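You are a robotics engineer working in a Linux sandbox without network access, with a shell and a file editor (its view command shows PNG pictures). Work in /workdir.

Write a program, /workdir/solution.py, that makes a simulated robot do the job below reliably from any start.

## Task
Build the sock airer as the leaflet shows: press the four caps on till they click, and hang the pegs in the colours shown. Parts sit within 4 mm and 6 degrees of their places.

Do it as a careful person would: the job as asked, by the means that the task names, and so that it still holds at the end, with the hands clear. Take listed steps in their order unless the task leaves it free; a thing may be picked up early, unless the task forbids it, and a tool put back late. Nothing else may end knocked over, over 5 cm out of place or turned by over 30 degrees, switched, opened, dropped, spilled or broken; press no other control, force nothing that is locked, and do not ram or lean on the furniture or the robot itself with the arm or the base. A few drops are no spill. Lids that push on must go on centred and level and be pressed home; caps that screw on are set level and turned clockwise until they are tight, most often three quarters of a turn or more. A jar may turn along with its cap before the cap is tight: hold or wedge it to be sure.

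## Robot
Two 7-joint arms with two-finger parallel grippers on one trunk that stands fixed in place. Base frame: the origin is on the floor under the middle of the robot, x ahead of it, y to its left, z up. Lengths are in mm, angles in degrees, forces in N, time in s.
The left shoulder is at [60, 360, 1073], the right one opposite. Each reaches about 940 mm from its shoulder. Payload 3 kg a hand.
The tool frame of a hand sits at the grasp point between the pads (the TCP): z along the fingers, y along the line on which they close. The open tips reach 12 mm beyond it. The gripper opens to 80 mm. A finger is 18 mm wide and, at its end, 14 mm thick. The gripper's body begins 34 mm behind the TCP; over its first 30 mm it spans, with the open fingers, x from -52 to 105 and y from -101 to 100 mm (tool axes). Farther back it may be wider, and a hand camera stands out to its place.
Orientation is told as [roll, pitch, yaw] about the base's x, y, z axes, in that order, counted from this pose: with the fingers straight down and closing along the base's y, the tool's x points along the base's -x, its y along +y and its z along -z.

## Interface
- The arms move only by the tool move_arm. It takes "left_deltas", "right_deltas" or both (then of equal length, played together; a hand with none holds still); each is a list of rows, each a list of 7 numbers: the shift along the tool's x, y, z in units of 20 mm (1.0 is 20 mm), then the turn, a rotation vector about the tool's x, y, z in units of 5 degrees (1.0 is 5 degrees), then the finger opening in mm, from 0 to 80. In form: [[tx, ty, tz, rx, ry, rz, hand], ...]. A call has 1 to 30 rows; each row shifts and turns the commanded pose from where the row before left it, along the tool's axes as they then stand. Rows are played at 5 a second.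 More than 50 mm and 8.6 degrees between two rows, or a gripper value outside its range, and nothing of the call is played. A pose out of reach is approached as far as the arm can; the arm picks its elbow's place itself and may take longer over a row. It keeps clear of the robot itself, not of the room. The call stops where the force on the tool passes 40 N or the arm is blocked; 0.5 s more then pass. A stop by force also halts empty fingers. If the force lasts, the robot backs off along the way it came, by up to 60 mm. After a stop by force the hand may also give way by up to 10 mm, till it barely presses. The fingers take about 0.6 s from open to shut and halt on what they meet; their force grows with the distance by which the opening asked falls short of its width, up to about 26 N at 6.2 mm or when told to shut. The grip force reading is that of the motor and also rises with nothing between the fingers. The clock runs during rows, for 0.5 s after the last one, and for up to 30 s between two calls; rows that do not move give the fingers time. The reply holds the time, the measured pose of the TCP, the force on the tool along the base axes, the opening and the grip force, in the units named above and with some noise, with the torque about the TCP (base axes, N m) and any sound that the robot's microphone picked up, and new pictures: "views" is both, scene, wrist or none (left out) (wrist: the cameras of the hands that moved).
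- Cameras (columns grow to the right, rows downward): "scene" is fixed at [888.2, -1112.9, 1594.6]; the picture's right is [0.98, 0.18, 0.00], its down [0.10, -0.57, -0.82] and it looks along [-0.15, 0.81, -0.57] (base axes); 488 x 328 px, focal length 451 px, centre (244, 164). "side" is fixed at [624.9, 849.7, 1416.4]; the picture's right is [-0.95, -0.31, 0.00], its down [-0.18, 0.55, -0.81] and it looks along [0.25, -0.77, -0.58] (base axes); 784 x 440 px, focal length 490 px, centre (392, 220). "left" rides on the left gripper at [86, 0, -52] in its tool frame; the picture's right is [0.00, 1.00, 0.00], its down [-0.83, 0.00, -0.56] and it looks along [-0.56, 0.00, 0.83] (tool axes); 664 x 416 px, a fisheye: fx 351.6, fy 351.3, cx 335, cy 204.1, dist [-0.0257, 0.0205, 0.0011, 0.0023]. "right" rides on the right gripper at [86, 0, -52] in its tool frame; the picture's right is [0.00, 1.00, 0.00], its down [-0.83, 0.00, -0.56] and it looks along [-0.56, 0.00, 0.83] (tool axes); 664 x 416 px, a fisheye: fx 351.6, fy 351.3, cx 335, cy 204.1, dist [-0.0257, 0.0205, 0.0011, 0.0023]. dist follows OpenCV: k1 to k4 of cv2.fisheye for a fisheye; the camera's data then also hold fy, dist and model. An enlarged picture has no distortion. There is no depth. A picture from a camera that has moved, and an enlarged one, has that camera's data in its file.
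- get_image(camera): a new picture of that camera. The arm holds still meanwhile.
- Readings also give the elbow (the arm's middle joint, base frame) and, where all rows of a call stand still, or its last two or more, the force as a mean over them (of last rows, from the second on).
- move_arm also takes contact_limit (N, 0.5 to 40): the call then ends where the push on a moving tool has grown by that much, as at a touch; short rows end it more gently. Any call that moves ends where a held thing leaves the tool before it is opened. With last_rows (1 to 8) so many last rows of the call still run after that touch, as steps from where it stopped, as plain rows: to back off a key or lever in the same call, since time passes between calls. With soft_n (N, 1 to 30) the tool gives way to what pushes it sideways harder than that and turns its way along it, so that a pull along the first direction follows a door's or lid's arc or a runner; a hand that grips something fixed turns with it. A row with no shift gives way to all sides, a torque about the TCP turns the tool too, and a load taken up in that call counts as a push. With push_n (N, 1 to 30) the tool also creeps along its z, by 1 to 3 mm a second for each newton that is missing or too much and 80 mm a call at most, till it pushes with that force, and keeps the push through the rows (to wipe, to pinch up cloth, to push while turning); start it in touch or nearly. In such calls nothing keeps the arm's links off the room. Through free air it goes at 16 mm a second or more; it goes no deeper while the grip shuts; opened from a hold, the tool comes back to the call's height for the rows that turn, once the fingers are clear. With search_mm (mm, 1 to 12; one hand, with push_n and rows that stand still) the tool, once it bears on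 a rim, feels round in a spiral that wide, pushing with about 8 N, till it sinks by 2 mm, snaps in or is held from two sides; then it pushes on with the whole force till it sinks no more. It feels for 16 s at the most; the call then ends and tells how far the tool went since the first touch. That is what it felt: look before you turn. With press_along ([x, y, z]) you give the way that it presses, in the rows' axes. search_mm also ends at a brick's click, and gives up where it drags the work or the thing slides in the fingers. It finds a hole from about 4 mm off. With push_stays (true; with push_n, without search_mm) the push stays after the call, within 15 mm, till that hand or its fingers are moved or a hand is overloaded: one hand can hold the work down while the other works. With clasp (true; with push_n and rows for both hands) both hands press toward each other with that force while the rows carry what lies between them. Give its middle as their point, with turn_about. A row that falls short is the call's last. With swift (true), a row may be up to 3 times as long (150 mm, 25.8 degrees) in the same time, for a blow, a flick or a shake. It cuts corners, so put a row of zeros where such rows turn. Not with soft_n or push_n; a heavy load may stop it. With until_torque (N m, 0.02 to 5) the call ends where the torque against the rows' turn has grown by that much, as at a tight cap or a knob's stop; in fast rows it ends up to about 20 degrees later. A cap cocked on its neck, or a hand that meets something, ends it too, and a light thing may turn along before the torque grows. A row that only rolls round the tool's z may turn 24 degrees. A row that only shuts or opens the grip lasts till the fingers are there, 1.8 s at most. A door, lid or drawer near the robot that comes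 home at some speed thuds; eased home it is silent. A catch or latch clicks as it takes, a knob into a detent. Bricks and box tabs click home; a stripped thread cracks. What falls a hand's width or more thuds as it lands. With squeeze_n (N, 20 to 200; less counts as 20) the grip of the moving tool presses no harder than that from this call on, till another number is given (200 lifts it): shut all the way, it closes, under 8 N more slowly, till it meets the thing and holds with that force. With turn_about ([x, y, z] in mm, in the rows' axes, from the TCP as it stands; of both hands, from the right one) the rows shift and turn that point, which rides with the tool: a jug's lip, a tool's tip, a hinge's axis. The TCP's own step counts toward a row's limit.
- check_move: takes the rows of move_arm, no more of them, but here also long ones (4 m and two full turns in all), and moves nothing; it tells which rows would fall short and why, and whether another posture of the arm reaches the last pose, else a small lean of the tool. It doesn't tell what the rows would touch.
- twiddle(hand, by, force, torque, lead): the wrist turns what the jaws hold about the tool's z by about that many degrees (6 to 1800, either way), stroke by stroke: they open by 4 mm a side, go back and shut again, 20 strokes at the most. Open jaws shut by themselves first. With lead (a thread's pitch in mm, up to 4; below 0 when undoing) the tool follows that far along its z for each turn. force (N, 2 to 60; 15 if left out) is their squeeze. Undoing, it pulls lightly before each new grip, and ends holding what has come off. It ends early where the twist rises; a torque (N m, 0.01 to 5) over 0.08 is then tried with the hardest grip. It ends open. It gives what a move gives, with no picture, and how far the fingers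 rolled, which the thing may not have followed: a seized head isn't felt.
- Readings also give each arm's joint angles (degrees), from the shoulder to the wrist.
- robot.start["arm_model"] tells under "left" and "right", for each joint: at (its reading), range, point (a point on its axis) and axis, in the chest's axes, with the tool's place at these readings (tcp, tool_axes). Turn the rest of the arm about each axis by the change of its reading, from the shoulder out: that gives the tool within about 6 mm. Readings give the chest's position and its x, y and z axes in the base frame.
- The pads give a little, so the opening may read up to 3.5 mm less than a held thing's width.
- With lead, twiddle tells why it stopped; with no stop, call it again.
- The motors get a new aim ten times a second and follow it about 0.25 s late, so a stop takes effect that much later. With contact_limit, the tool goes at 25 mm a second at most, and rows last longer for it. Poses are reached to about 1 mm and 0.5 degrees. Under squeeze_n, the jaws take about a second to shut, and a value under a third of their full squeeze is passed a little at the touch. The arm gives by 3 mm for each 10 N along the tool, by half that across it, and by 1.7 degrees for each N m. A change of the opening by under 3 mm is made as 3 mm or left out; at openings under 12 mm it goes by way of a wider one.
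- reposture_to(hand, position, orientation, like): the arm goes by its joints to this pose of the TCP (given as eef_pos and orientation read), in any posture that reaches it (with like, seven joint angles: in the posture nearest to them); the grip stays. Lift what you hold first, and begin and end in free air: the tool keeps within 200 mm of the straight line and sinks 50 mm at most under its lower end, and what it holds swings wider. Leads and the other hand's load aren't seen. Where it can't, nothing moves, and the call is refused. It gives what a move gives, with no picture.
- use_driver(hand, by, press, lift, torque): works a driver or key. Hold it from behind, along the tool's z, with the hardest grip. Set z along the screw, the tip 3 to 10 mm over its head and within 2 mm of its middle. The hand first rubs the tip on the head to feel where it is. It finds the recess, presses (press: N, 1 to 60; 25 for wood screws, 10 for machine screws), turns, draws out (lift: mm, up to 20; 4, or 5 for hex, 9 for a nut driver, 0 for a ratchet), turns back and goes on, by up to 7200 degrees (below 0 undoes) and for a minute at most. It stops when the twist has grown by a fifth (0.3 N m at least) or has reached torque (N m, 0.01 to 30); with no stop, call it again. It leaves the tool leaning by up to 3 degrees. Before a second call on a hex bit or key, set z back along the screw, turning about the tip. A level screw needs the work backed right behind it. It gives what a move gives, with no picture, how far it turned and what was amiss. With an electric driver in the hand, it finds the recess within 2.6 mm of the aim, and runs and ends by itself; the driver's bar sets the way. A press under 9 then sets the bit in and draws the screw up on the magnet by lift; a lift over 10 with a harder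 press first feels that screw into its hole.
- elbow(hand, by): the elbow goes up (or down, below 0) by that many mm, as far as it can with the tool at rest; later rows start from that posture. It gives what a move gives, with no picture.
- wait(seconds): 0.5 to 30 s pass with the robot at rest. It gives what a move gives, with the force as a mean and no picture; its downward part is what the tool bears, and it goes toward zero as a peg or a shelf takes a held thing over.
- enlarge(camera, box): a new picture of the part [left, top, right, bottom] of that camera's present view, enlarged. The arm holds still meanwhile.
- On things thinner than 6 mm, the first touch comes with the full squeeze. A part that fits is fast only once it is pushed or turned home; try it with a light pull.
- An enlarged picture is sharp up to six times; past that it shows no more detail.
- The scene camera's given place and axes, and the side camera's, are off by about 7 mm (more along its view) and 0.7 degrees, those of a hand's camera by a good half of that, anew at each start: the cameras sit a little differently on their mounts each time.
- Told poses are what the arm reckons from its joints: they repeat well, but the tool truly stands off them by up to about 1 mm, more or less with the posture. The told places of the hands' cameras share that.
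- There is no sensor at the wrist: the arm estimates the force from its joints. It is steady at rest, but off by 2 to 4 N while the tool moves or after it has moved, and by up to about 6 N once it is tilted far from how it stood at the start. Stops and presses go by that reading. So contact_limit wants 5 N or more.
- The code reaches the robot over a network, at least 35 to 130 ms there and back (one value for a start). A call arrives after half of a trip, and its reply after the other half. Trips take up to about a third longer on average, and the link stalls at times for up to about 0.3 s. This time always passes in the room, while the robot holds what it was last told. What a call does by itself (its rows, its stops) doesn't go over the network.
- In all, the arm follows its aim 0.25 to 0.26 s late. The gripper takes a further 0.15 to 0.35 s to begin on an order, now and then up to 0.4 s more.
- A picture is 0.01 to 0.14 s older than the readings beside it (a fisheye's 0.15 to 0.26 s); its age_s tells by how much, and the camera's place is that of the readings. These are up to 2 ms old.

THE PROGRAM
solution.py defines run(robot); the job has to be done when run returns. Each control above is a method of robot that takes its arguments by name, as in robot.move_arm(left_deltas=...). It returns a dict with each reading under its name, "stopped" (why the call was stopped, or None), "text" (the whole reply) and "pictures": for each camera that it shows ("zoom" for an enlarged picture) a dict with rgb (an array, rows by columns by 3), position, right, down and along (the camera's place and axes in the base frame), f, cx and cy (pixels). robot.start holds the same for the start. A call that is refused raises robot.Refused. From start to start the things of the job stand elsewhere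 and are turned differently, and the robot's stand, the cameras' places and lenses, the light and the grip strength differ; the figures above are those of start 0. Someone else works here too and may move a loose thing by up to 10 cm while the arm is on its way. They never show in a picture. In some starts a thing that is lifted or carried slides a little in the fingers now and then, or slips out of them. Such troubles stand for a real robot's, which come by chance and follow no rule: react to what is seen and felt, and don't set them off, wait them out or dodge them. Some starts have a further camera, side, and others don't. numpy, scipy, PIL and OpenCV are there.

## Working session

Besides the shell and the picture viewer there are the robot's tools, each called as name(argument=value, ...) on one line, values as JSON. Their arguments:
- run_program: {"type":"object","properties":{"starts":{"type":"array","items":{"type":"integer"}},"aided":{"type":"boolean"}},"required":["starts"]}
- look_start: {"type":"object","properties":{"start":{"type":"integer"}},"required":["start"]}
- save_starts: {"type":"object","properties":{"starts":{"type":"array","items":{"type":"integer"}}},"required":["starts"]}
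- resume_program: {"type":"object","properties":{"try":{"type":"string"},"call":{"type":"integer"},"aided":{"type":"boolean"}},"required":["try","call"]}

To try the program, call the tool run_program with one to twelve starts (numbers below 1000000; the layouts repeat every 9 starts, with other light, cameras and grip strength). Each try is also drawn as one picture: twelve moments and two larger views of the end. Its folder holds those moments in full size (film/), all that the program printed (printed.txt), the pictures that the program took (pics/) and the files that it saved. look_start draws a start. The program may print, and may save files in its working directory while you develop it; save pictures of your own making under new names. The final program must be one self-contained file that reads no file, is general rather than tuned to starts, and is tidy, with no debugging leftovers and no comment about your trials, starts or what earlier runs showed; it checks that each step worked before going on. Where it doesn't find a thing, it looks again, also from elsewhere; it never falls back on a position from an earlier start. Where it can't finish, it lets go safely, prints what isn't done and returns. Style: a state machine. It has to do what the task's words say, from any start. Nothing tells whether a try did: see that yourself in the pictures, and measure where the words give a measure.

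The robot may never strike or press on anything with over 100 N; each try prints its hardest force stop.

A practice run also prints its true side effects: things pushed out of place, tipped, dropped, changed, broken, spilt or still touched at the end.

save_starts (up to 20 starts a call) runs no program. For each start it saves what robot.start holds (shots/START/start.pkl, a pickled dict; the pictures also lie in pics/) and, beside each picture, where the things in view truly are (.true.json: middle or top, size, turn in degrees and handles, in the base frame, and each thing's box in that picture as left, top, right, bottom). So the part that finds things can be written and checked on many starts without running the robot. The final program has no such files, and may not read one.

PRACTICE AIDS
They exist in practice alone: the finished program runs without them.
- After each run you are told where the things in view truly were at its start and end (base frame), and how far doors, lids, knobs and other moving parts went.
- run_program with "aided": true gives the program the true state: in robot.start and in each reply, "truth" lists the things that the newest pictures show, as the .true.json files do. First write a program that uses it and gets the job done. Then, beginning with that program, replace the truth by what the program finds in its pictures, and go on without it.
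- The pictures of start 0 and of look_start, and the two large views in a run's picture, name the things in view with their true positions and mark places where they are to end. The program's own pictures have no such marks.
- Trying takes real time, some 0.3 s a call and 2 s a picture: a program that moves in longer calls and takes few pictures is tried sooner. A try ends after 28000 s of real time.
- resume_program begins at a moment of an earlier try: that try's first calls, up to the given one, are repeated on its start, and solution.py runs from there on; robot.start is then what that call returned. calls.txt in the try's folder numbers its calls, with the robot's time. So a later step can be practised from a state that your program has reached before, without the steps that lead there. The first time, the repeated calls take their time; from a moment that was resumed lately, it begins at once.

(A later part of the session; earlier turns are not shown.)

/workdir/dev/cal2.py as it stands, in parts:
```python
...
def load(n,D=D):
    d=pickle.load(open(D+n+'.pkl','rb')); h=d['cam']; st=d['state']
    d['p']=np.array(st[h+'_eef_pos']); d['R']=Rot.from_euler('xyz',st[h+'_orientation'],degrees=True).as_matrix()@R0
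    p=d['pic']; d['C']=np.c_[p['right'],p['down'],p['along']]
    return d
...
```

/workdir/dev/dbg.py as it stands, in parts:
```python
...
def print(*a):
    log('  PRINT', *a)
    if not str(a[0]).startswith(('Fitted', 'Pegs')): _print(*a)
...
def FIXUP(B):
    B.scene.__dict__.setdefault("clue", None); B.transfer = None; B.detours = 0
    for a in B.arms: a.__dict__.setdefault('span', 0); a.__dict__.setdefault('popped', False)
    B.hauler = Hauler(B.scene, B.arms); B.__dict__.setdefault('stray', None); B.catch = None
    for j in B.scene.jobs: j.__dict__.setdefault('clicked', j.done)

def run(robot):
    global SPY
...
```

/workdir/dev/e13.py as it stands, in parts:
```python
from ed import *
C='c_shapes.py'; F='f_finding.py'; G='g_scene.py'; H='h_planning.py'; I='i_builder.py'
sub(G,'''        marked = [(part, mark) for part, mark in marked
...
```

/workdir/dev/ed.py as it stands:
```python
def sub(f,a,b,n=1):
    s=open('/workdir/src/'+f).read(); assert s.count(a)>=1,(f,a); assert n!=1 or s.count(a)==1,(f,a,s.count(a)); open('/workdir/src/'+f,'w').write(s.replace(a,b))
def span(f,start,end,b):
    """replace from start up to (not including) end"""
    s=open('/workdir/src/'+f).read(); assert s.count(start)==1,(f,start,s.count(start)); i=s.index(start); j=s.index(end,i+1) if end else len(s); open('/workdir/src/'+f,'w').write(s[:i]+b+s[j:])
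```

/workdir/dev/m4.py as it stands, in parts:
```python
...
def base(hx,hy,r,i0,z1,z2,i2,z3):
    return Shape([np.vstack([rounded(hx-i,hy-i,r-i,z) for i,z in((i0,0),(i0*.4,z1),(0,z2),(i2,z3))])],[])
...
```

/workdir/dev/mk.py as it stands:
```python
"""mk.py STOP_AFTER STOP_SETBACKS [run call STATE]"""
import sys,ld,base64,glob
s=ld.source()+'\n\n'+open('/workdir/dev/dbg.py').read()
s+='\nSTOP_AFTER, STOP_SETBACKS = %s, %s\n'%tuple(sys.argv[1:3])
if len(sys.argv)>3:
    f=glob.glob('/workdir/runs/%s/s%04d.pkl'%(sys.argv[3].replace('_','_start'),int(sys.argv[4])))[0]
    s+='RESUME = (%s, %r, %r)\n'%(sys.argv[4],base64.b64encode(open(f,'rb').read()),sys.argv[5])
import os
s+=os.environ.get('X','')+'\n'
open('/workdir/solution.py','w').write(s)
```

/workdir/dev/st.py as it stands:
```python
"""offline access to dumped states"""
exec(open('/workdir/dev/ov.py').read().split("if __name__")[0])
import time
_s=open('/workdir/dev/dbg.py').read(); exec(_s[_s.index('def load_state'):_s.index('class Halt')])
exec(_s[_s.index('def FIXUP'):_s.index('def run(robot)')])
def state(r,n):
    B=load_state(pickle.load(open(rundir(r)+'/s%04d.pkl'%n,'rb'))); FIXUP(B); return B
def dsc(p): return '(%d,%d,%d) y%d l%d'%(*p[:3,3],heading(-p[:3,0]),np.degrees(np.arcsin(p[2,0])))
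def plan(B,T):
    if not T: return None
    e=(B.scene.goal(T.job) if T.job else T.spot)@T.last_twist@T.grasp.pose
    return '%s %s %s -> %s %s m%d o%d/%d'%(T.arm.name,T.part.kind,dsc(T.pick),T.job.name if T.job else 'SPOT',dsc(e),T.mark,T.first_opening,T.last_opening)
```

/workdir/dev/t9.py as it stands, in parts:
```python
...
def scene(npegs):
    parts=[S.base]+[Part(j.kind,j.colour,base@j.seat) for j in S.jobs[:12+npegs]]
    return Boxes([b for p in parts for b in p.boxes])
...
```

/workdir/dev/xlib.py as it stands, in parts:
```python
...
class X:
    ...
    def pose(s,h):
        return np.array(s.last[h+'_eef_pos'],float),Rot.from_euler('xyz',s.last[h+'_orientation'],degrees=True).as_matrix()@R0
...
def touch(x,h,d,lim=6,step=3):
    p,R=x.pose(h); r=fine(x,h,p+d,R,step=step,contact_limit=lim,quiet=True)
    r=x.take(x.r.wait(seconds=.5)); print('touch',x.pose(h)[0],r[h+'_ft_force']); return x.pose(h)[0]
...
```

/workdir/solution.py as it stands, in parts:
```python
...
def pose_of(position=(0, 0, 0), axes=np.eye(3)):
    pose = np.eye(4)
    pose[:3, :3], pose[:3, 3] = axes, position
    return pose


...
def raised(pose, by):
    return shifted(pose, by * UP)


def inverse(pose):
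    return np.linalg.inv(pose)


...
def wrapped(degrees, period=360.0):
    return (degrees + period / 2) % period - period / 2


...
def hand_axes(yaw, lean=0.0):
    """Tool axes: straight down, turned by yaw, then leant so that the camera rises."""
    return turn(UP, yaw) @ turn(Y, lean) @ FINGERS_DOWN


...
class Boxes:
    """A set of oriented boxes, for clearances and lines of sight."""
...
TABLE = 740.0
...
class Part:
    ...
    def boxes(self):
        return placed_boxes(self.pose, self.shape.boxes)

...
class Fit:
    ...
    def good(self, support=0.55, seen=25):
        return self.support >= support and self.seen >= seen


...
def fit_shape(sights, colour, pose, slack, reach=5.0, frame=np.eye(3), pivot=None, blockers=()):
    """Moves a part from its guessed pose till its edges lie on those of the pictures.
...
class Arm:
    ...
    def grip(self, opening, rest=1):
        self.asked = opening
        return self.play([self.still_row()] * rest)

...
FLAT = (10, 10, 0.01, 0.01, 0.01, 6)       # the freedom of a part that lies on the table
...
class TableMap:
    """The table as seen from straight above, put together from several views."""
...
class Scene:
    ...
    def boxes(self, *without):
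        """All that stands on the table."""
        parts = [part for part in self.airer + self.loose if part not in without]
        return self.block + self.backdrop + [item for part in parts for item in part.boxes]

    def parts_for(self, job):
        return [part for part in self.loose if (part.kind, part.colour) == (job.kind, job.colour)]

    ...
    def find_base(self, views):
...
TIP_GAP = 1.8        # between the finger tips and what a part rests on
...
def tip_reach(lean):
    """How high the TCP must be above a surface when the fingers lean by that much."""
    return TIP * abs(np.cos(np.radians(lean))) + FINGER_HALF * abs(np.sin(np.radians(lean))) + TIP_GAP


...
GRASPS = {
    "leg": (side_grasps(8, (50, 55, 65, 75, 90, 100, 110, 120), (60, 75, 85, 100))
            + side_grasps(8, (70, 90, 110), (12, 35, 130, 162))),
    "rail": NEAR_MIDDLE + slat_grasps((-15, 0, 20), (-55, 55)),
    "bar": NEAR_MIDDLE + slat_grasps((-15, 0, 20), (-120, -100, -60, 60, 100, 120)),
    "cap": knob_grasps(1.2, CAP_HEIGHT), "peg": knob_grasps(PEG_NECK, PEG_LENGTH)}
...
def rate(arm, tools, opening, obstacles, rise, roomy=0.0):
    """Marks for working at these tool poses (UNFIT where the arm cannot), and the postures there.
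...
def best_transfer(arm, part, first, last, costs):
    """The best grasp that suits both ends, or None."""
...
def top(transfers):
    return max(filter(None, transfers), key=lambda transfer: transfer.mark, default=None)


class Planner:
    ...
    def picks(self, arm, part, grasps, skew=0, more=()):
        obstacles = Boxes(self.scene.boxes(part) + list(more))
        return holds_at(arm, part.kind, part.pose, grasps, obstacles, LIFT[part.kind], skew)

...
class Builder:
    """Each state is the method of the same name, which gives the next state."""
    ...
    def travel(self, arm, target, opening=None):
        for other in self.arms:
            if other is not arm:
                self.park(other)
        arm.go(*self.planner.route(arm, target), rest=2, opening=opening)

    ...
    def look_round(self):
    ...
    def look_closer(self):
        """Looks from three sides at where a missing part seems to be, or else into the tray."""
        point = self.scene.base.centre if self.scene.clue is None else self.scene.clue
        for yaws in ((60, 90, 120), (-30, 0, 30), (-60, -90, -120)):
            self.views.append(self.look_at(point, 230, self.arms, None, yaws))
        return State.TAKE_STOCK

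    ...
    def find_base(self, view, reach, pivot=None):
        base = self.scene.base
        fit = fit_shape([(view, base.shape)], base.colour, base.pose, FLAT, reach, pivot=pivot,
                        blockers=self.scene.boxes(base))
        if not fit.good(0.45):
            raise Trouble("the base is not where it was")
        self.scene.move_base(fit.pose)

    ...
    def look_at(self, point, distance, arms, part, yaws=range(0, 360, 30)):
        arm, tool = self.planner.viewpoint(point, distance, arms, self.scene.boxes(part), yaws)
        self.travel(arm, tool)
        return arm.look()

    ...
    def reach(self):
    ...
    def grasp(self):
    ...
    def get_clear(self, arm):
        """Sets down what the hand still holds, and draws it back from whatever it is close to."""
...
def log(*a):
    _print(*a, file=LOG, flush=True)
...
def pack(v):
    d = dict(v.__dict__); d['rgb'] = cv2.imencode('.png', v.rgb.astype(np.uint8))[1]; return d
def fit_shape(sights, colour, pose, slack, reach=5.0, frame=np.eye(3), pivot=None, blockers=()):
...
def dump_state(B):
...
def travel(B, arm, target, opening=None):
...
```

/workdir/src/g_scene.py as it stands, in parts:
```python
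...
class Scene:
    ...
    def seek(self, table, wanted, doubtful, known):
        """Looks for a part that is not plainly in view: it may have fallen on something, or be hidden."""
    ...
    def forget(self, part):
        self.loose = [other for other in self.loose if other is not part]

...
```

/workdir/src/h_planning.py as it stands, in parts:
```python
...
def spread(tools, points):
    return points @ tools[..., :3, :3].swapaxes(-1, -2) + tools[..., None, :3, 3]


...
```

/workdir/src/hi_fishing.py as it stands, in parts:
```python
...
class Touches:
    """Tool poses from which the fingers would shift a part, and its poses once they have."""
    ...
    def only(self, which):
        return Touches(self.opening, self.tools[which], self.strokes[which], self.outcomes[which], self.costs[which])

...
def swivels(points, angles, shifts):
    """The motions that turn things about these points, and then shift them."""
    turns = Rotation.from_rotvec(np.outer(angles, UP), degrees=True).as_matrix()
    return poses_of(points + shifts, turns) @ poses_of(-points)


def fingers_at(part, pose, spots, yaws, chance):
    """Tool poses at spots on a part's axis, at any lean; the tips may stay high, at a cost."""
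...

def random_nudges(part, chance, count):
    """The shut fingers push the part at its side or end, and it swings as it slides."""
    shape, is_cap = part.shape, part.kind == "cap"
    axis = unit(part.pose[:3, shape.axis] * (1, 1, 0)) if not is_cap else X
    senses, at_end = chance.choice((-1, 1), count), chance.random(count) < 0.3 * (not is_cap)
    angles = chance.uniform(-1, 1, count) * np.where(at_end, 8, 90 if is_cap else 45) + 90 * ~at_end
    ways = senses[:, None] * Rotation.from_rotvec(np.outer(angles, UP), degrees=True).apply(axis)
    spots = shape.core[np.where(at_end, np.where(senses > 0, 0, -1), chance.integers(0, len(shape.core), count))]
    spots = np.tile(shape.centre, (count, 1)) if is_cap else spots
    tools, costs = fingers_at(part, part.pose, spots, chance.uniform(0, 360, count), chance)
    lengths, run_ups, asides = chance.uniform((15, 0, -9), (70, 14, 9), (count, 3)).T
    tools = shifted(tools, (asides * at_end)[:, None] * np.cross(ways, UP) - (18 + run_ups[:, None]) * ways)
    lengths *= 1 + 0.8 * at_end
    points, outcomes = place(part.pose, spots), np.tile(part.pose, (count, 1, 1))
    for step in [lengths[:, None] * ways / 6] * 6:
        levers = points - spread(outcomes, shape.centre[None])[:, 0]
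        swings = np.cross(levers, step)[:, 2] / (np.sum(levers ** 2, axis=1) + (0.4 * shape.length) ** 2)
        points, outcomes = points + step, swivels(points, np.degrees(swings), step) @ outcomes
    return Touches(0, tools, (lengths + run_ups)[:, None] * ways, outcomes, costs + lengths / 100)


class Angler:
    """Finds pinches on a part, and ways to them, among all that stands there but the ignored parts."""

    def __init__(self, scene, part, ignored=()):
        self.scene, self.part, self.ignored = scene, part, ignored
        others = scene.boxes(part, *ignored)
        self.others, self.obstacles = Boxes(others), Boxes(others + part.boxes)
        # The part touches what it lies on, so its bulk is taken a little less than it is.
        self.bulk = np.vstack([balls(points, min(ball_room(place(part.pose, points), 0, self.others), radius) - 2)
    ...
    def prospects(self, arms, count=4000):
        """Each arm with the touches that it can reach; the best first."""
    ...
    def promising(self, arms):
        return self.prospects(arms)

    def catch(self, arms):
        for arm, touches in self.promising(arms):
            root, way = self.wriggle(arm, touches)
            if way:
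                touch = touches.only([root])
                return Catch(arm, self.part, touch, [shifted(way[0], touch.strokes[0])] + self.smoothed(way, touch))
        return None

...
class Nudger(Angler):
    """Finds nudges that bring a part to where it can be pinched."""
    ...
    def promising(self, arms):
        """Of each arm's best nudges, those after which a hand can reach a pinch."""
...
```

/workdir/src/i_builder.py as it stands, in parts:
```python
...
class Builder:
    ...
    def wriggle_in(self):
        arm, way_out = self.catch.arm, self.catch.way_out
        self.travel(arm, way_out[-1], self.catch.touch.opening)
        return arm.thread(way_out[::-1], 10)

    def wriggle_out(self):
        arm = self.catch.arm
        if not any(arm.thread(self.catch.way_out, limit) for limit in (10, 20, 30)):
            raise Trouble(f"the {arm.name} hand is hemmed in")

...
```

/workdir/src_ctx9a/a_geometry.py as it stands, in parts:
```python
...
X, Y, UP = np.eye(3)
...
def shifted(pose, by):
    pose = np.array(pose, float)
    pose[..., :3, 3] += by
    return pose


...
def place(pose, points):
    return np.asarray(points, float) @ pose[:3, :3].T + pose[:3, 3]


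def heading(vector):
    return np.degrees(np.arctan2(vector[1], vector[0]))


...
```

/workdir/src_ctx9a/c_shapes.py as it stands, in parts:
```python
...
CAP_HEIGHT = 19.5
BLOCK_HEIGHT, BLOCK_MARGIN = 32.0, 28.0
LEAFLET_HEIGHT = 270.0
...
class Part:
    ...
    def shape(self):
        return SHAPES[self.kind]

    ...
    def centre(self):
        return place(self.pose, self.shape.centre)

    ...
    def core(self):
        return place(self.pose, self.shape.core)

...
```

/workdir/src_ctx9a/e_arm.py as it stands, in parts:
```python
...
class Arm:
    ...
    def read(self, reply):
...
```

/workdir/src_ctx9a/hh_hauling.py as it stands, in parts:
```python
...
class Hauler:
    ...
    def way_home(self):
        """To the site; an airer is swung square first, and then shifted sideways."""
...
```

View /workdir/view/a.png

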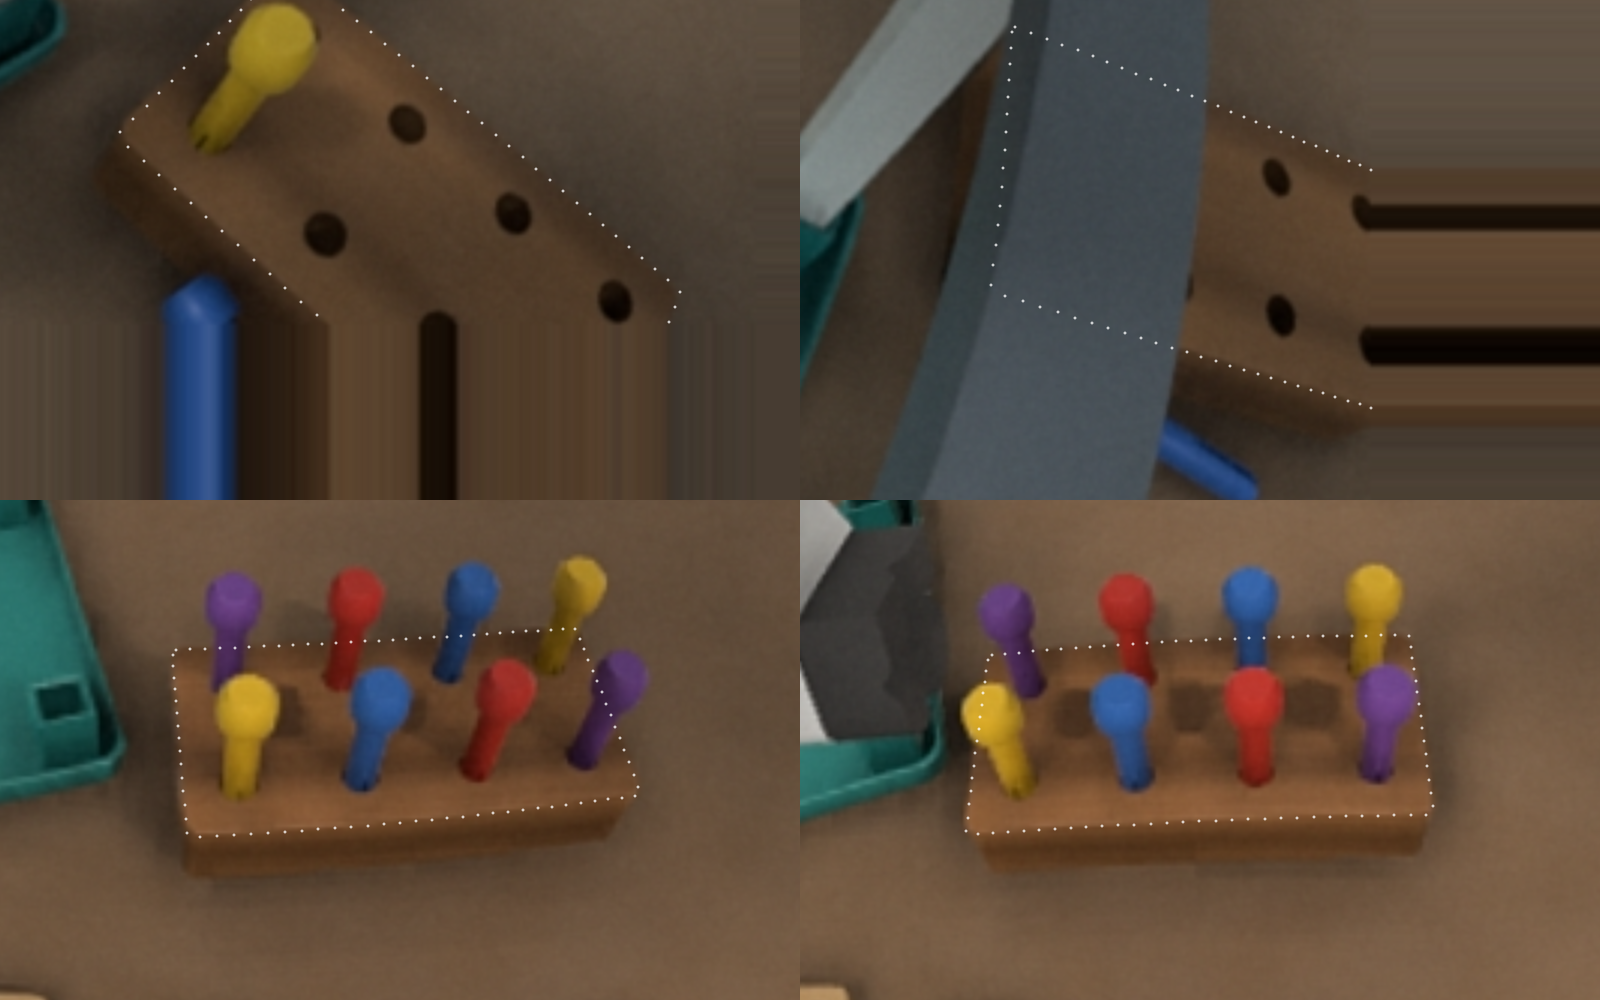

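```bash
cd /workdir/dev; python3 - <<'E'
from ed import *
sub('c_shapes.py','BLOCK_HEIGHT, BLOCK_MARGIN = 32.0, 28.0','BLOCK_HEIGHT, BLOCK_MARGIN = 32.0, 21.0')
s=open('dbg.py').read()
s=s.replace("    for j in B.scene.jobs: j.__dict__.setdefault('clicked', j.done)\n","    for j in B.scene.jobs: j.__dict__.setdefault('clicked', j.done)\n    B.scene.block = [(p, h - (7, 7, 0) if h[:2].min() > 50 else h) for p, h in B.scene.block]\n")
open('dbg.py','w').write(s)
E
cat > q.py <<'E'
exec(open('/workdir/dev/st.py').read())
B=state('028_8',789); S=B.scene; part=[p for p in S.loose if p.colour=='blue'][0]
N=Nudger(S,part); print(N.bulk[[0,-1]])
t=time.time()
print([(a.name,len(x.tools)) for a,x in N.prospects(B.arms)],time.time()-t)
print([(a.name,x.costs) for a,x in N.promising(B.arms)],time.time()-t)
C=N.catch(B.arms); print(time.time()-t, C and (dsc(C.touch.tools[0]),C.touch.strokes,place(C.touch.outcomes[0],part.shape.centre),C.touch.outcomes[0][:3,2],len(C.way_out)))
C=Angler(S,part).catch(B.arms); print(time.time()-t, C and (dsc(C.touch.tools[0]),C.touch.costs,place(C.touch.outcomes[0],part.shape.centre),C.touch.outcomes[0][:3,2],len(C.way_out)))
E
export OMP_NUM_THREADS=1 OPENBLAS_NUM_THREADS=1; python3 q.py
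```

```text
[[-5.5 -5.5  0.  -2.3]
 [ 0.   0.  79.8  3.5]]
[('right', 23)] 0.8292863368988037
[] 2.2694547176361084
4.120056867599487 ('(745,-204,756) y-169 l14', array([[   8.2 , -121.19,   -0.  ]]), array([ 743.67, -376.93,  748.21]), array([0.45, 0.89, 0.06]), 14)
4.287286043167114 None
```

```bash
cd /workdir/dev; python3 - <<'E'
from ed import *
span('hi_fishing.py','def random_nudges','class Angler','''def random_nudges(part, chance, count):
    """The shut fingers push the part at its side or at an end, and it swings as it slides."""
    shape, is_cap = part.shape, part.kind == "cap"
    at_end, from_last = chance.random((2, count)) < [[0.3 * (not is_cap)], [0.5]]
    slants = chance.uniform(-1, 1, count) * np.where(at_end, 8, 90 if is_cap else 45)
    headings = heading(part.pose[:3, shape.axis]) + 180 * from_last + 90 * ~at_end + slants
    ways = np.c_[np.cos(np.radians(headings)), np.sin(np.radians(headings)), np.zeros(count)]
    spots = shape.core[np.where(at_end, -1 * from_last, chance.integers(0, len(shape.core), count))]
    spots = np.tile(shape.centre, (count, 1)) if is_cap else spots
    yaws = headings + 90 * chance.integers(0, 4, count) + chance.uniform(-1, 1, count) * np.where(at_end, 12, 45)
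    tools, costs = fingers_at(part, part.pose, spots, yaws, chance)
    lengths, run_ups, asides = chance.uniform((15, 0, -10), (70, 14, 10), (count, 3)).T
    lengths *= 1 + at_end
    tools = shifted(tools, (asides * at_end)[:, None] * np.cross(ways, UP) - (18 + run_ups[:, None]) * ways)
    points, outcomes = place(part.pose, spots), np.tile(part.pose, (count, 1, 1))
    for step in [lengths[:, None] * ways / 6] * 6:
        levers = points - spread(outcomes, shape.centre[None])[:, 0]
        swings = np.cross(levers, step)[:, 2] / (np.sum(levers ** 2, axis=1) + (0.4 * shape.length) ** 2)
        points, outcomes = points + step, swivels(points, np.degrees(swings) * ~at_end, step) @ outcomes
    return Touches(0, tools, (lengths + run_ups)[:, None] * ways, outcomes, costs + lengths / 100)


''')
E
export OMP_NUM_THREADS=1 OPENBLAS_NUM_THREADS=1; python3 q.py; (timeout 520 python3 t21.py peg r 12 1 tray > /tmp/a.log &  timeout 520 python3 t21.py peg r 12 2 tray > /tmp/b.log; wait); cat /tmp/a.log /tmp/b.log
```

```text
[[-5.5 -5.5  0.  -2.3]
 [ 0.   0.  79.8  3.5]]
[('right', 40)] 1.1475133895874023
[('right', array([-0.2 , -0.22, -0.47,  0.77]))] 4.033552885055542
6.1440205574035645 ('(743,-206,760) y-174 l20', array([[   3.05, -101.84,    0.  ]]), array([ 753.68, -363.27,  748.21]), array([0.06, 1.  , 0.06]), 10)
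6.312156438827515 None
peg n3 (-33,-22) y117: fish26/o80c3.3r(686,-208) DIRECT 6s
peg n4 (-16,14) y-170: fish23/o44c0.6l(686,208) DIRECT 7s
peg n6 (6,-49) y103: layHUNGr(630,-203) layHUNGr(700,-203) fish28/o80c4.0r(700,-343) DIRECT 28s
peg n6 (-35,-13) y-131: fish28/o44c2.2l(665,203) DIRECT 9s
peg n3 (-53,-69) y90: fish23/o44c2.4r(630,-203) DIRECT 5s
peg n3 (-39,-4) y173: fish26/o44c0.6r(686,-208) DIRECT 6s
peg n5 (40,12) y-80: haul(688,143,0) haul(768,63,-89) layHUNGr(686,-208) layHUNGr(700,-308) layHUNGr(630,-343) fish37/o44c3.5r(791,-418) haul(688,143,0) haul(688,3,0) DIRECT 93s
peg n7 (-69,35) y99: layHUNGr(630,-203) layHUNGr(700,-203) layHUNGr(630,-343) nudgel28/75mm->(-50,-31)y99 fish29/o44c2.2r(700,-343) DIRECT 44s
peg n2 (63,27) y-86: haul(688,143,0) haul(768,63,-89) fish37/o80c3.8r(686,-208) haul(688,143,0) haul(688,3,0) DIRECT 38s
peg n4 (33,83) y-111: TROUBLE no hand can fetch the red peg 32s
peg n6 (-36,91) y-146: layHUNGr(630,-203) fish23/o44c1.3l(686,208) DIRECT 17s
peg n2 (18,66) y-112: haul(688,283,0) fish31/o80c3.6l(736,504) haul(688,3,0) DIRECT 41s
peg n7 (-40,45) y22: layHUNGr(630,-203) fish24/o44c0.8l(686,386) DIRECT 24s
peg n0 (-63,-19) y60: nudger14/31mm->(-43,-18)y41 nudger22/56mm->(-40,7)y2 fish26/o44c0.3l(686,386) DIRECT 22s
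peg n7 (-19,-90) y-55: layHUNGl(791,208) layHUNGr(630,-203) fish22/o44c3.9r(700,-273) DIRECT 25s
peg n3 (34,-113) y-142: fish16/o44c2.3r(686,-208) DIRECT 4s
peg n7 (25,-27) y5: layHUNGr(630,-203) fish42/o44c3.2r(700,-462) DIRECT 21s
peg n1 (16,105) y-22: TROUBLE no hand can fetch the purple peg 19s
peg n3 (20,95) y0: TROUBLE no hand can fetch the blue peg 26s
peg n7 (34,-46) y8: haul(688,73,0) layHUNGr(686,-208) layHUNGr(700,-308) haul(768,-6,-89) layHUNGr(630,-343) fish23/o44c1.0r(756,-418) haul(688,72,0) haul(688,3,0) DIRECT 99s
peg n0 (47,-26) y-109: haul(688,73,0) haul(768,-6,-89) fish22/o44c2.4r(644,-348) haul(688,72,0) haul(688,3,0) DIRECT 46s
peg n1 (21,1) y157: fish31/o80c3.3r(686,-208) DIRECT 5s
```

```bash
cd /workdir; cat src/d_vision.py; ls runs/02[0-4]* -d; grep -l "DROP.*cap" runs/*/log.txt
```

```text
# --------------------------------------------------------------------------
# Pictures, and fitting shapes to their edges
# --------------------------------------------------------------------------

def tones(rgb):
    """log(R/G), log(B/G) and log brightness: shade changes only the last."""
    logs = np.log(np.maximum(rgb, 0) + 2)
    return np.stack([logs[..., 0] - logs[..., 1], logs[..., 2] - logs[..., 1], logs[..., 1]], -1)


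def likeness(tone, colour):
    """Near 1 where the tone (less the table's) has that colour, near 0 elsewhere."""
    red, blue, spread = COLOURS[colour]
    off = np.hypot(tone[..., 0] - red, tone[..., 1] - blue) / spread
    return 1 / (1 + off ** 4)


class Lens:
    """Maps points to pixels for a camera at a pose (x right, y down, z ahead)."""

    def __init__(self, picture, pose):
        self.pose, self.eye = pose, pose[:3, 3]
        self.size = np.array(picture["rgb"].shape[1::-1])
        self.focus = np.array([picture["f"], picture.get("fy", picture["f"])])
        self.centre = np.array([picture["cx"], picture["cy"]]) - 0.5
        self.bend = picture["dist"] if picture.get("model") == "fisheye" else None

    def depth(self, points):
        return (points - self.eye) @ self.pose[:3, 2]

    def pixels(self, points):
        local = (np.asarray(points, float) - self.eye) @ self.pose[:3, :3]
        if self.bend is None:
            return self.centre + self.focus * local[..., :2] / np.maximum(local[..., 2:], 1.0)
        side = np.linalg.norm(local[..., :2], axis=-1, keepdims=True) + 1e-9
        angle = np.minimum(np.arctan2(side, local[..., 2:]), 1.5)
        angle = angle * (1 + sum(k * angle ** (2 * i + 2) for i, k in enumerate(self.bend)))
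        return self.centre + self.focus * local[..., :2] * angle / side

    def rays(self, pixels):
        flat = (np.asarray(pixels, float) - self.centre) / self.focus
        if self.bend is not None:
            bent = np.linalg.norm(flat, axis=-1, keepdims=True) + 1e-9
            angle = bent
            for _ in range(6):
                angle = bent / (1 + sum(k * angle ** (2 * i + 2) for i, k in enumerate(self.bend)))
            flat = flat * np.tan(angle) / bent
        return unit(np.concatenate([flat, np.ones_like(flat[..., :1])], -1) @ self.pose[:3, :3].T)

    def on_level(self, pixels, z):
        rays = self.rays(pixels)
        return self.eye + rays * (z - self.eye[2]) / np.minimum(rays[..., 2:], -1e-6)

    def frames(self, pixels, margin=0.0):
        return np.all((pixels >= margin) & (pixels <= self.size - 1 - margin), axis=-1)


class View(Lens):
    """A picture with its camera, the table's tone in it, and the hand that is in the way."""

    def __init__(self, picture, pose, table_tone, hand=()):
        super().__init__(picture, pose)
        self.rgb = picture["rgb"].astype(np.float32)
        self.table_tone, self.hand = table_tone, list(hand)

    def sample(self, pixels, image=None):
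        pixels = np.asarray(pixels, np.float32)
        rows = pixels.reshape(len(pixels), -1, 2)
        image = self.rgb if image is None else image
        values = cv2.remap(image, rows[..., 0], rows[..., 1], cv2.INTER_LINEAR, borderMode=cv2.BORDER_REPLICATE)
        return values.reshape(pixels.shape[:-1] + image.shape[2:])

    def tone_image(self, blur=1.0):
        return tones(cv2.GaussianBlur(self.rgb, (0, 0), blur)) - self.table_tone.astype(np.float32)


@dataclass
class Fit:
    pose: np.ndarray
    support: float = 0.0     # the share of the visible edge points that lie on an edge
    seen: int = 0            # how many edge points were visible
    ends: float = 0.0        # the support among the points that fix the part along the frame's x

    def good(self, support=0.55, seen=25):
        return self.support >= support and self.seen >= seen


def outline(view, shape, pose, spacing=4.0):
    """Points of the shape on its outline in this view, and the outward ways in the picture."""
    hulls, points, normals = [], [np.zeros((0, 3))], [np.zeros((0, 2))]
    for solid in shape.solids:
        world = place(pose, solid)
        if view.depth(world).min() < 8:
            continue
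        pixels = view.pixels(world)
        order = cv2.convexHull(pixels.astype(np.float32), returnPoints=False)[:, 0]
        if len(order) < 3:
            continue
        loop = np.r_[order, order[:1]]
        steps = np.diff(pixels[loop], axis=0)
        lengths = np.linalg.norm(steps, axis=1) + 1e-9
        run = np.r_[0, np.cumsum(lengths)]
        at = np.arange(spacing / 2, run[-1], max(spacing, run[-1] / 250))
        index = np.searchsorted(run, at) - 1
        share = ((at - run[index]) / lengths[index])[:, None]
        points.append(solid[loop[index]] * (1 - share) + solid[loop[index + 1]] * share)
        out = unit(steps)[:, ::-1] * (1, -1)
        out *= np.sign(np.sum(out * (pixels[order] - pixels[order].mean(0)), axis=1, keepdims=True))
        normals.append(out[index])
        hulls.append((out, np.sum(out * pixels[order], axis=1)))
    points, normals = np.vstack(points), np.vstack(normals)
    beyond = view.pixels(place(pose, points)) + 1.5 * normals
    free = np.ones(len(points), bool)
    for out, limits in hulls:
        free &= np.any(beyond @ out.T > limits, axis=1)
    return points[free], normals[free]


def edge_points(view, shape, pose, blockers):
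    """The shape's visible edge points, their outward ways, and which of them are creases."""
    points, normals = outline(view, shape, pose)
    creases = shape.creases
    at = place(pose, creases[:, :3])
    facing = np.sum(unit(view.eye - at) * (creases[:, 6:] @ pose[:3, :3].T), axis=1) > 0.2
    creases, at = creases[facing], at[facing]
    tangents = np.cross(creases[:, 3:6], creases[:, 6:]) @ pose[:3, :3].T
    across = unit(view.pixels(at + 0.1 * tangents) - view.pixels(at))[:, ::-1] * (1, -1)
    outward = view.pixels(at + 0.1 * creases[:, 3:6] @ pose[:3, :3].T) - view.pixels(at)
    across *= np.sign(np.sum(across * outward, axis=1, keepdims=True))
    is_crease = np.r_[np.zeros(len(points), bool), np.ones(len(creases), bool)]
    points, normals = np.vstack([points, creases[:, :3]]), np.vstack([normals, across])
    world = place(pose, points)
    visible = view.frames(view.pixels(world), 6) & (view.depth(world) > 8)
    visible[visible] = ~blockers.hide(view.eye, world[visible], 1.0)
    return points[visible], normals[visible], is_crease[visible]


def edge_candidates(view, pixels, normals, is_crease, colour, reach):
    """Along each normal: the places of edges, and how well each suits the part's edge."""
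    steps = np.arange(-reach - 6, reach + 7)
    line = pixels[:, None] + steps[:, None] * normals[:, None]
    tangents = (normals[:, ::-1] * (1, -1))[:, None]
    profile = np.mean([view.sample(line + s * tangents) for s in (-2.4, -1.2, 0, 1.2, 2.4)], axis=0)
    smooth = cv2.GaussianBlur(profile, (7, 1), 1.0)
    slope = np.linalg.norm(np.gradient(smooth, axis=1), axis=2)
    means = tones(cv2.blur(profile, (3, 1))) - view.table_tone
    inside, outside = np.roll(means, 3, axis=1), np.roll(means, -3, axis=1)
    darker = np.clip((inside[..., 2] - outside[..., 2]) / 0.3, 0, 1)
    contrast = np.clip(np.linalg.norm(inside - outside, axis=2) / 0.25, 0, 1)
    if colour is None:
        suits = darker
    else:
        own, other = likeness(inside, colour), likeness(outside, colour)
        change = np.clip(own - other, 0, 1)
        suits = np.where(is_crease[:, None], own * np.maximum(darker, 0.6 * change),
                         np.maximum(change * contrast, 0.3 * own * contrast))
    left, right = np.roll(slope, 1, axis=1), np.roll(slope, -1, axis=1)
    peak = (slope >= left) & (slope > right) & (np.abs(steps) <= reach) & view.frames(line, 3)
    strongest = cv2.dilate(slope, np.ones((1, 9), np.uint8))
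    suits = suits * peak * (slope / (strongest + 1e-6)) ** 2 * slope / (slope + 0.02 * smooth.mean(2) + 0.3)
    return steps + 0.5 * (left - right) / np.minimum(left - 2 * slope + right, -1e-6) * peak, suits


def fit_shape(sights, colour, pose, slack, reach=5.0, frame=np.eye(3), pivot=None, blockers=()):
    """Moves a part from its guessed pose till its edges lie on those of the pictures.

    sights are pairs of a view and a shape; slack says how far the part may shift along
    and turn about the axes of frame; reach is how far an edge is sought.
    """
    pivot = place(pose, sights[0][1].centre) if pivot is None else pivot
    slack = np.asarray(slack, float)

    def moved(change):
        axes = Rotation.from_rotvec(frame @ np.radians(change[3:] * slack[3:])).as_matrix()
        return pose_of(pivot + frame @ (change[:3] * slack[:3]) - axes @ pivot, axes) @ pose

    change, result = np.zeros(6), Fit(pose)
    for span in np.geomspace(reach, 0.7, 7):
        now, rows = moved(change), []
        nudged = [moved(change + 1e-3 * e) for e in np.eye(6)]
        for view, shape in sights:
            points, normals, is_crease = edge_points(view, shape, now, Boxes(view.hand + list(blockers)))
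            if not len(points):
                continue
            pixels = view.pixels(place(now, points))
            scale = view.focus[0] / view.depth(place(now, points))
            window = np.maximum(span * scale, 2.5)
            places, suits = edge_candidates(view, pixels, normals, is_crease, colour, int(min(window.max(), 90)))
            best = np.argmax(suits * np.exp(-(places / window[:, None]) ** 2), axis=1)
            pick = np.arange(len(points)), best
            slopes = [np.sum((view.pixels(place(p, points)) - pixels) * normals, axis=1) * 1e3 for p in nudged]
            unit_error = np.maximum(0.25 * span * scale, 0.6)
            rows.append(np.c_[np.c_[np.array(slopes).T, places[pick]] / unit_error[:, None], suits[pick]])
        if sum(len(r) for r in rows) < 8:
            return Fit(pose)
        rows = np.vstack(rows)
        slopes, offsets, suits = rows[:, :6], rows[:, 6], rows[:, 7]
        step = np.zeros(6)
        for width in (4.0, 2.0, 1.5, 1.0, 1.0):
            weights = suits / (1 + ((offsets - slopes @ step) / width) ** 2) ** 2
            step = np.linalg.solve((slopes.T * weights) @ slopes + np.eye(6), (slopes.T * weights) @ offsets - change)
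        change = change + step
        hits = (np.abs(offsets - slopes @ step) < 2.2) & (suits > 0.08)
        result = Fit(moved(change), hits.mean(), len(hits), np.average(hits, weights=slopes[:, 0] ** 4 + 1e-9))
    return result


def coverage(view, shape, pose, colour, blockers=()):
    """How much more of the part's colour lies just within its outline than just beyond it."""
    points, normals, is_crease = edge_points(view, shape, pose, Boxes(view.hand + list(blockers)))
    world, normals = place(pose, points[~is_crease]), normals[~is_crease]
    if len(world) < 5:
        return 0.0
    pixels, step = view.pixels(world), normals * (view.focus[0] / view.depth(world))[:, None]
    inside, outside = (likeness(tones(np.mean([view.sample(pixels + mm * step) for mm in band], axis=0))
                                - view.table_tone, colour) for band in ((-3, -4, -5), (3, 4, 5)))
    return float(np.mean(np.maximum(inside - outside, 0)))
runs/020_start1
runs/021_start1
runs/022_start1
runs/023_start0
runs/023_start4
runs/023_start7
runs/024_start4
runs/022_start1/log.txt
```

```bash
cd /workdir/dev; cat > x_tray.py <<'E'
def experiment(B):
    S = B.scene; rng = np.random.default_rng(); base = S.base
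    def fetch(kind):
        job = [j for j in S.jobs if j.kind == kind][rng.integers(4)]
        parts = S.parts_for(job); best = None
        for arm in B.arms:
            for part in parts:
                first = B.planner.picks(arm, part, GRASPS[kind]); T = best_transfer(arm, part, first, first, first.costs)
                best = top([best, T])
        B.transfer = best; B.reach(); B.grasp(); return best.arm, best.part
    def drop(arm, z, span=(60, 110)):
        for _ in range(30):
            at = place(base.pose, (rng.uniform(-span[0], span[0]), rng.uniform(-span[1], span[1]), z))
            axes = hand_axes(rng.uniform(-60, 60), rng.uniform(0, 40))
            T = pose_of(at, axes); T = raised(T, max(0, TABLE + 30 - place(T @ arm.hold, arm.load.shape.corners)[:, 2].min()))
            if rate(arm, [T], 40, Boxes(S.boxes(arm.load)), 0)[0][0] > 0: break
        B.travel(arm, T); part = arm.load; arm.load = None; arm.grip(50, rest=3); S.forget(part); log('  DROPPED', part.kind, at)
        return part
    def locate(colour):
        views = [B.look_at(base.centre, 230, B.arms, None, yaws) for yaws in ((-30, 0, 30), (60, 90, 120))]
        fit = fit_shape([(v, base.shape) for v in views], 'teal', base.pose, FLAT, 10)
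        if fit.good(0.4): base.pose = fit.pose
        table = TableMap(views, base.boxes); table.table[:] = S.ground > 0; n = len(S.loose)
        S.seek(table, Part('peg', colour, np.eye(4), askew=True), [], [])
        return S.loose[-1] if len(S.loose) > n else None
    arm, part = fetch('peg'); drop(arm, 100, (40, 70)); colour = part.colour; last = None
    for trial in range(12):
        try:
            part = locate(colour)
            if not part: log('  NOT FOUND'); break
            log('  AT', part.centre, 'heading %.0f' % heading(part.pose[:3, 2]), 'local', place(inverse(base.pose), part.centre))
            if last is not None: log('  RESULT nudge predicted', place(last, part.shape.centre), '%.0f' % heading(last[:3, 2]), 'got', part.centre, '%.0f' % heading(part.pose[:3, 2])); last = None
            nudging = rng.random() < .25
            class Any(Nudger if nudging else Angler):
                def touches(s, count):
                    for t in super().touches(count):
                        t = t.only(t.tools[:, 2, 0] > np.sin(np.radians(36))); t = t.only(rng.permutation(len(t.tools))[:12]); yield t
                def promising(s, arms):
                    P = s.prospects(arms); return [(a, t.only([0])) for a, t in (P[k] for k in rng.permutation(len(P)))]
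            C = B.catch = Any(S, part).catch(B.arms)
            if not C: log('  NO CATCH'); S.forget(part); continue
            arm = C.arm; tool, out = C.touch.tools[0], C.touch.outcomes[0]
            lean = np.degrees(np.arcsin(tool[2, 0])); local = place(inverse(out), place(tool, (0, 0, 6)))
            spot = place(out, (0, 0, local[2])); was = place(part.pose, (0, 0, local[2]))
            desc = 'open %d lean %.0f skew %.0f aside %.0f spot %.0f depth %.1f toward %s' % (C.touch.opening, lean, wrapped(heading(out[:3, 2]) - heading(part.pose[:3, 2])), (spot - was) @ tool[:3, 1], local[2], spot[2] - (tool[2, 3] - tip_reach(lean) + TIP_GAP), 'head' if out[:3, 2] @ tool[:3, 2] > 0 else 'tip')
            ok = B.wriggle_in()
            if nudging:
                log('  RESULT nudge', ok, 'lean %.0f' % lean, 'stroke', C.touch.strokes[0], 'from', part.centre, '%.0f' % heading(part.pose[:3, 2])); last = out
            elif ok:
                z = arm.pose[2, 3]; arm.grip(0); w, dz = arm.opening, arm.pose[2, 3] - z
                if w < 7: arm.grip(C.touch.opening)
            else: log('  RESULT stopped', desc)
            B.wriggle_out()
            if ok and not nudging:
                log('  RESULT pinch', desc, 'w %.1f dz %.1f after %.1f' % (w, dz, arm.opening), 'HELD' if 7 < arm.opening < 28 else 'MISSED')
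                if 7 < arm.opening < 28:
                    part.pose = out; arm.load, arm.hold, arm.span = part, inverse(tool) @ out, arm.opening
                    drop(arm, 50, (40, 70))
            S.forget(part)
        except Trouble as e:
            log('  TROUBLE', e)
            for a in B.arms: B.get_clear(a)
            if part: S.forget(part)
    for k in range(4):
        try:
            arm, part = fetch('cap'); drop(arm, 170)
        except (Trouble, AttributeError) as e:
            log('  TROUBLE', e)
            for a in B.arms: B.get_clear(a)
    B.searches = 0; B.look_round(); S.clue = None; B.look_closer()
    S.find_base(B.views)
    pickle.dump([pack(v) for v in B.views], open('round%04d.pkl' % SPY.n, 'wb')); B.catch = B.transfer = None; dump_state(B)
    raise Halt
_choose = Builder.choose
def choose(B):
    if not B.stale and not B.hauler.way_home(): experiment(B)
    return _choose(B)
Builder.choose = choose
E
X="$(cat x_tray.py)" python3 mk.py 99 8; python3 -c "import ast;ast.parse(open('/workdir/solution.py').read())"
```

```text
(no output)
```

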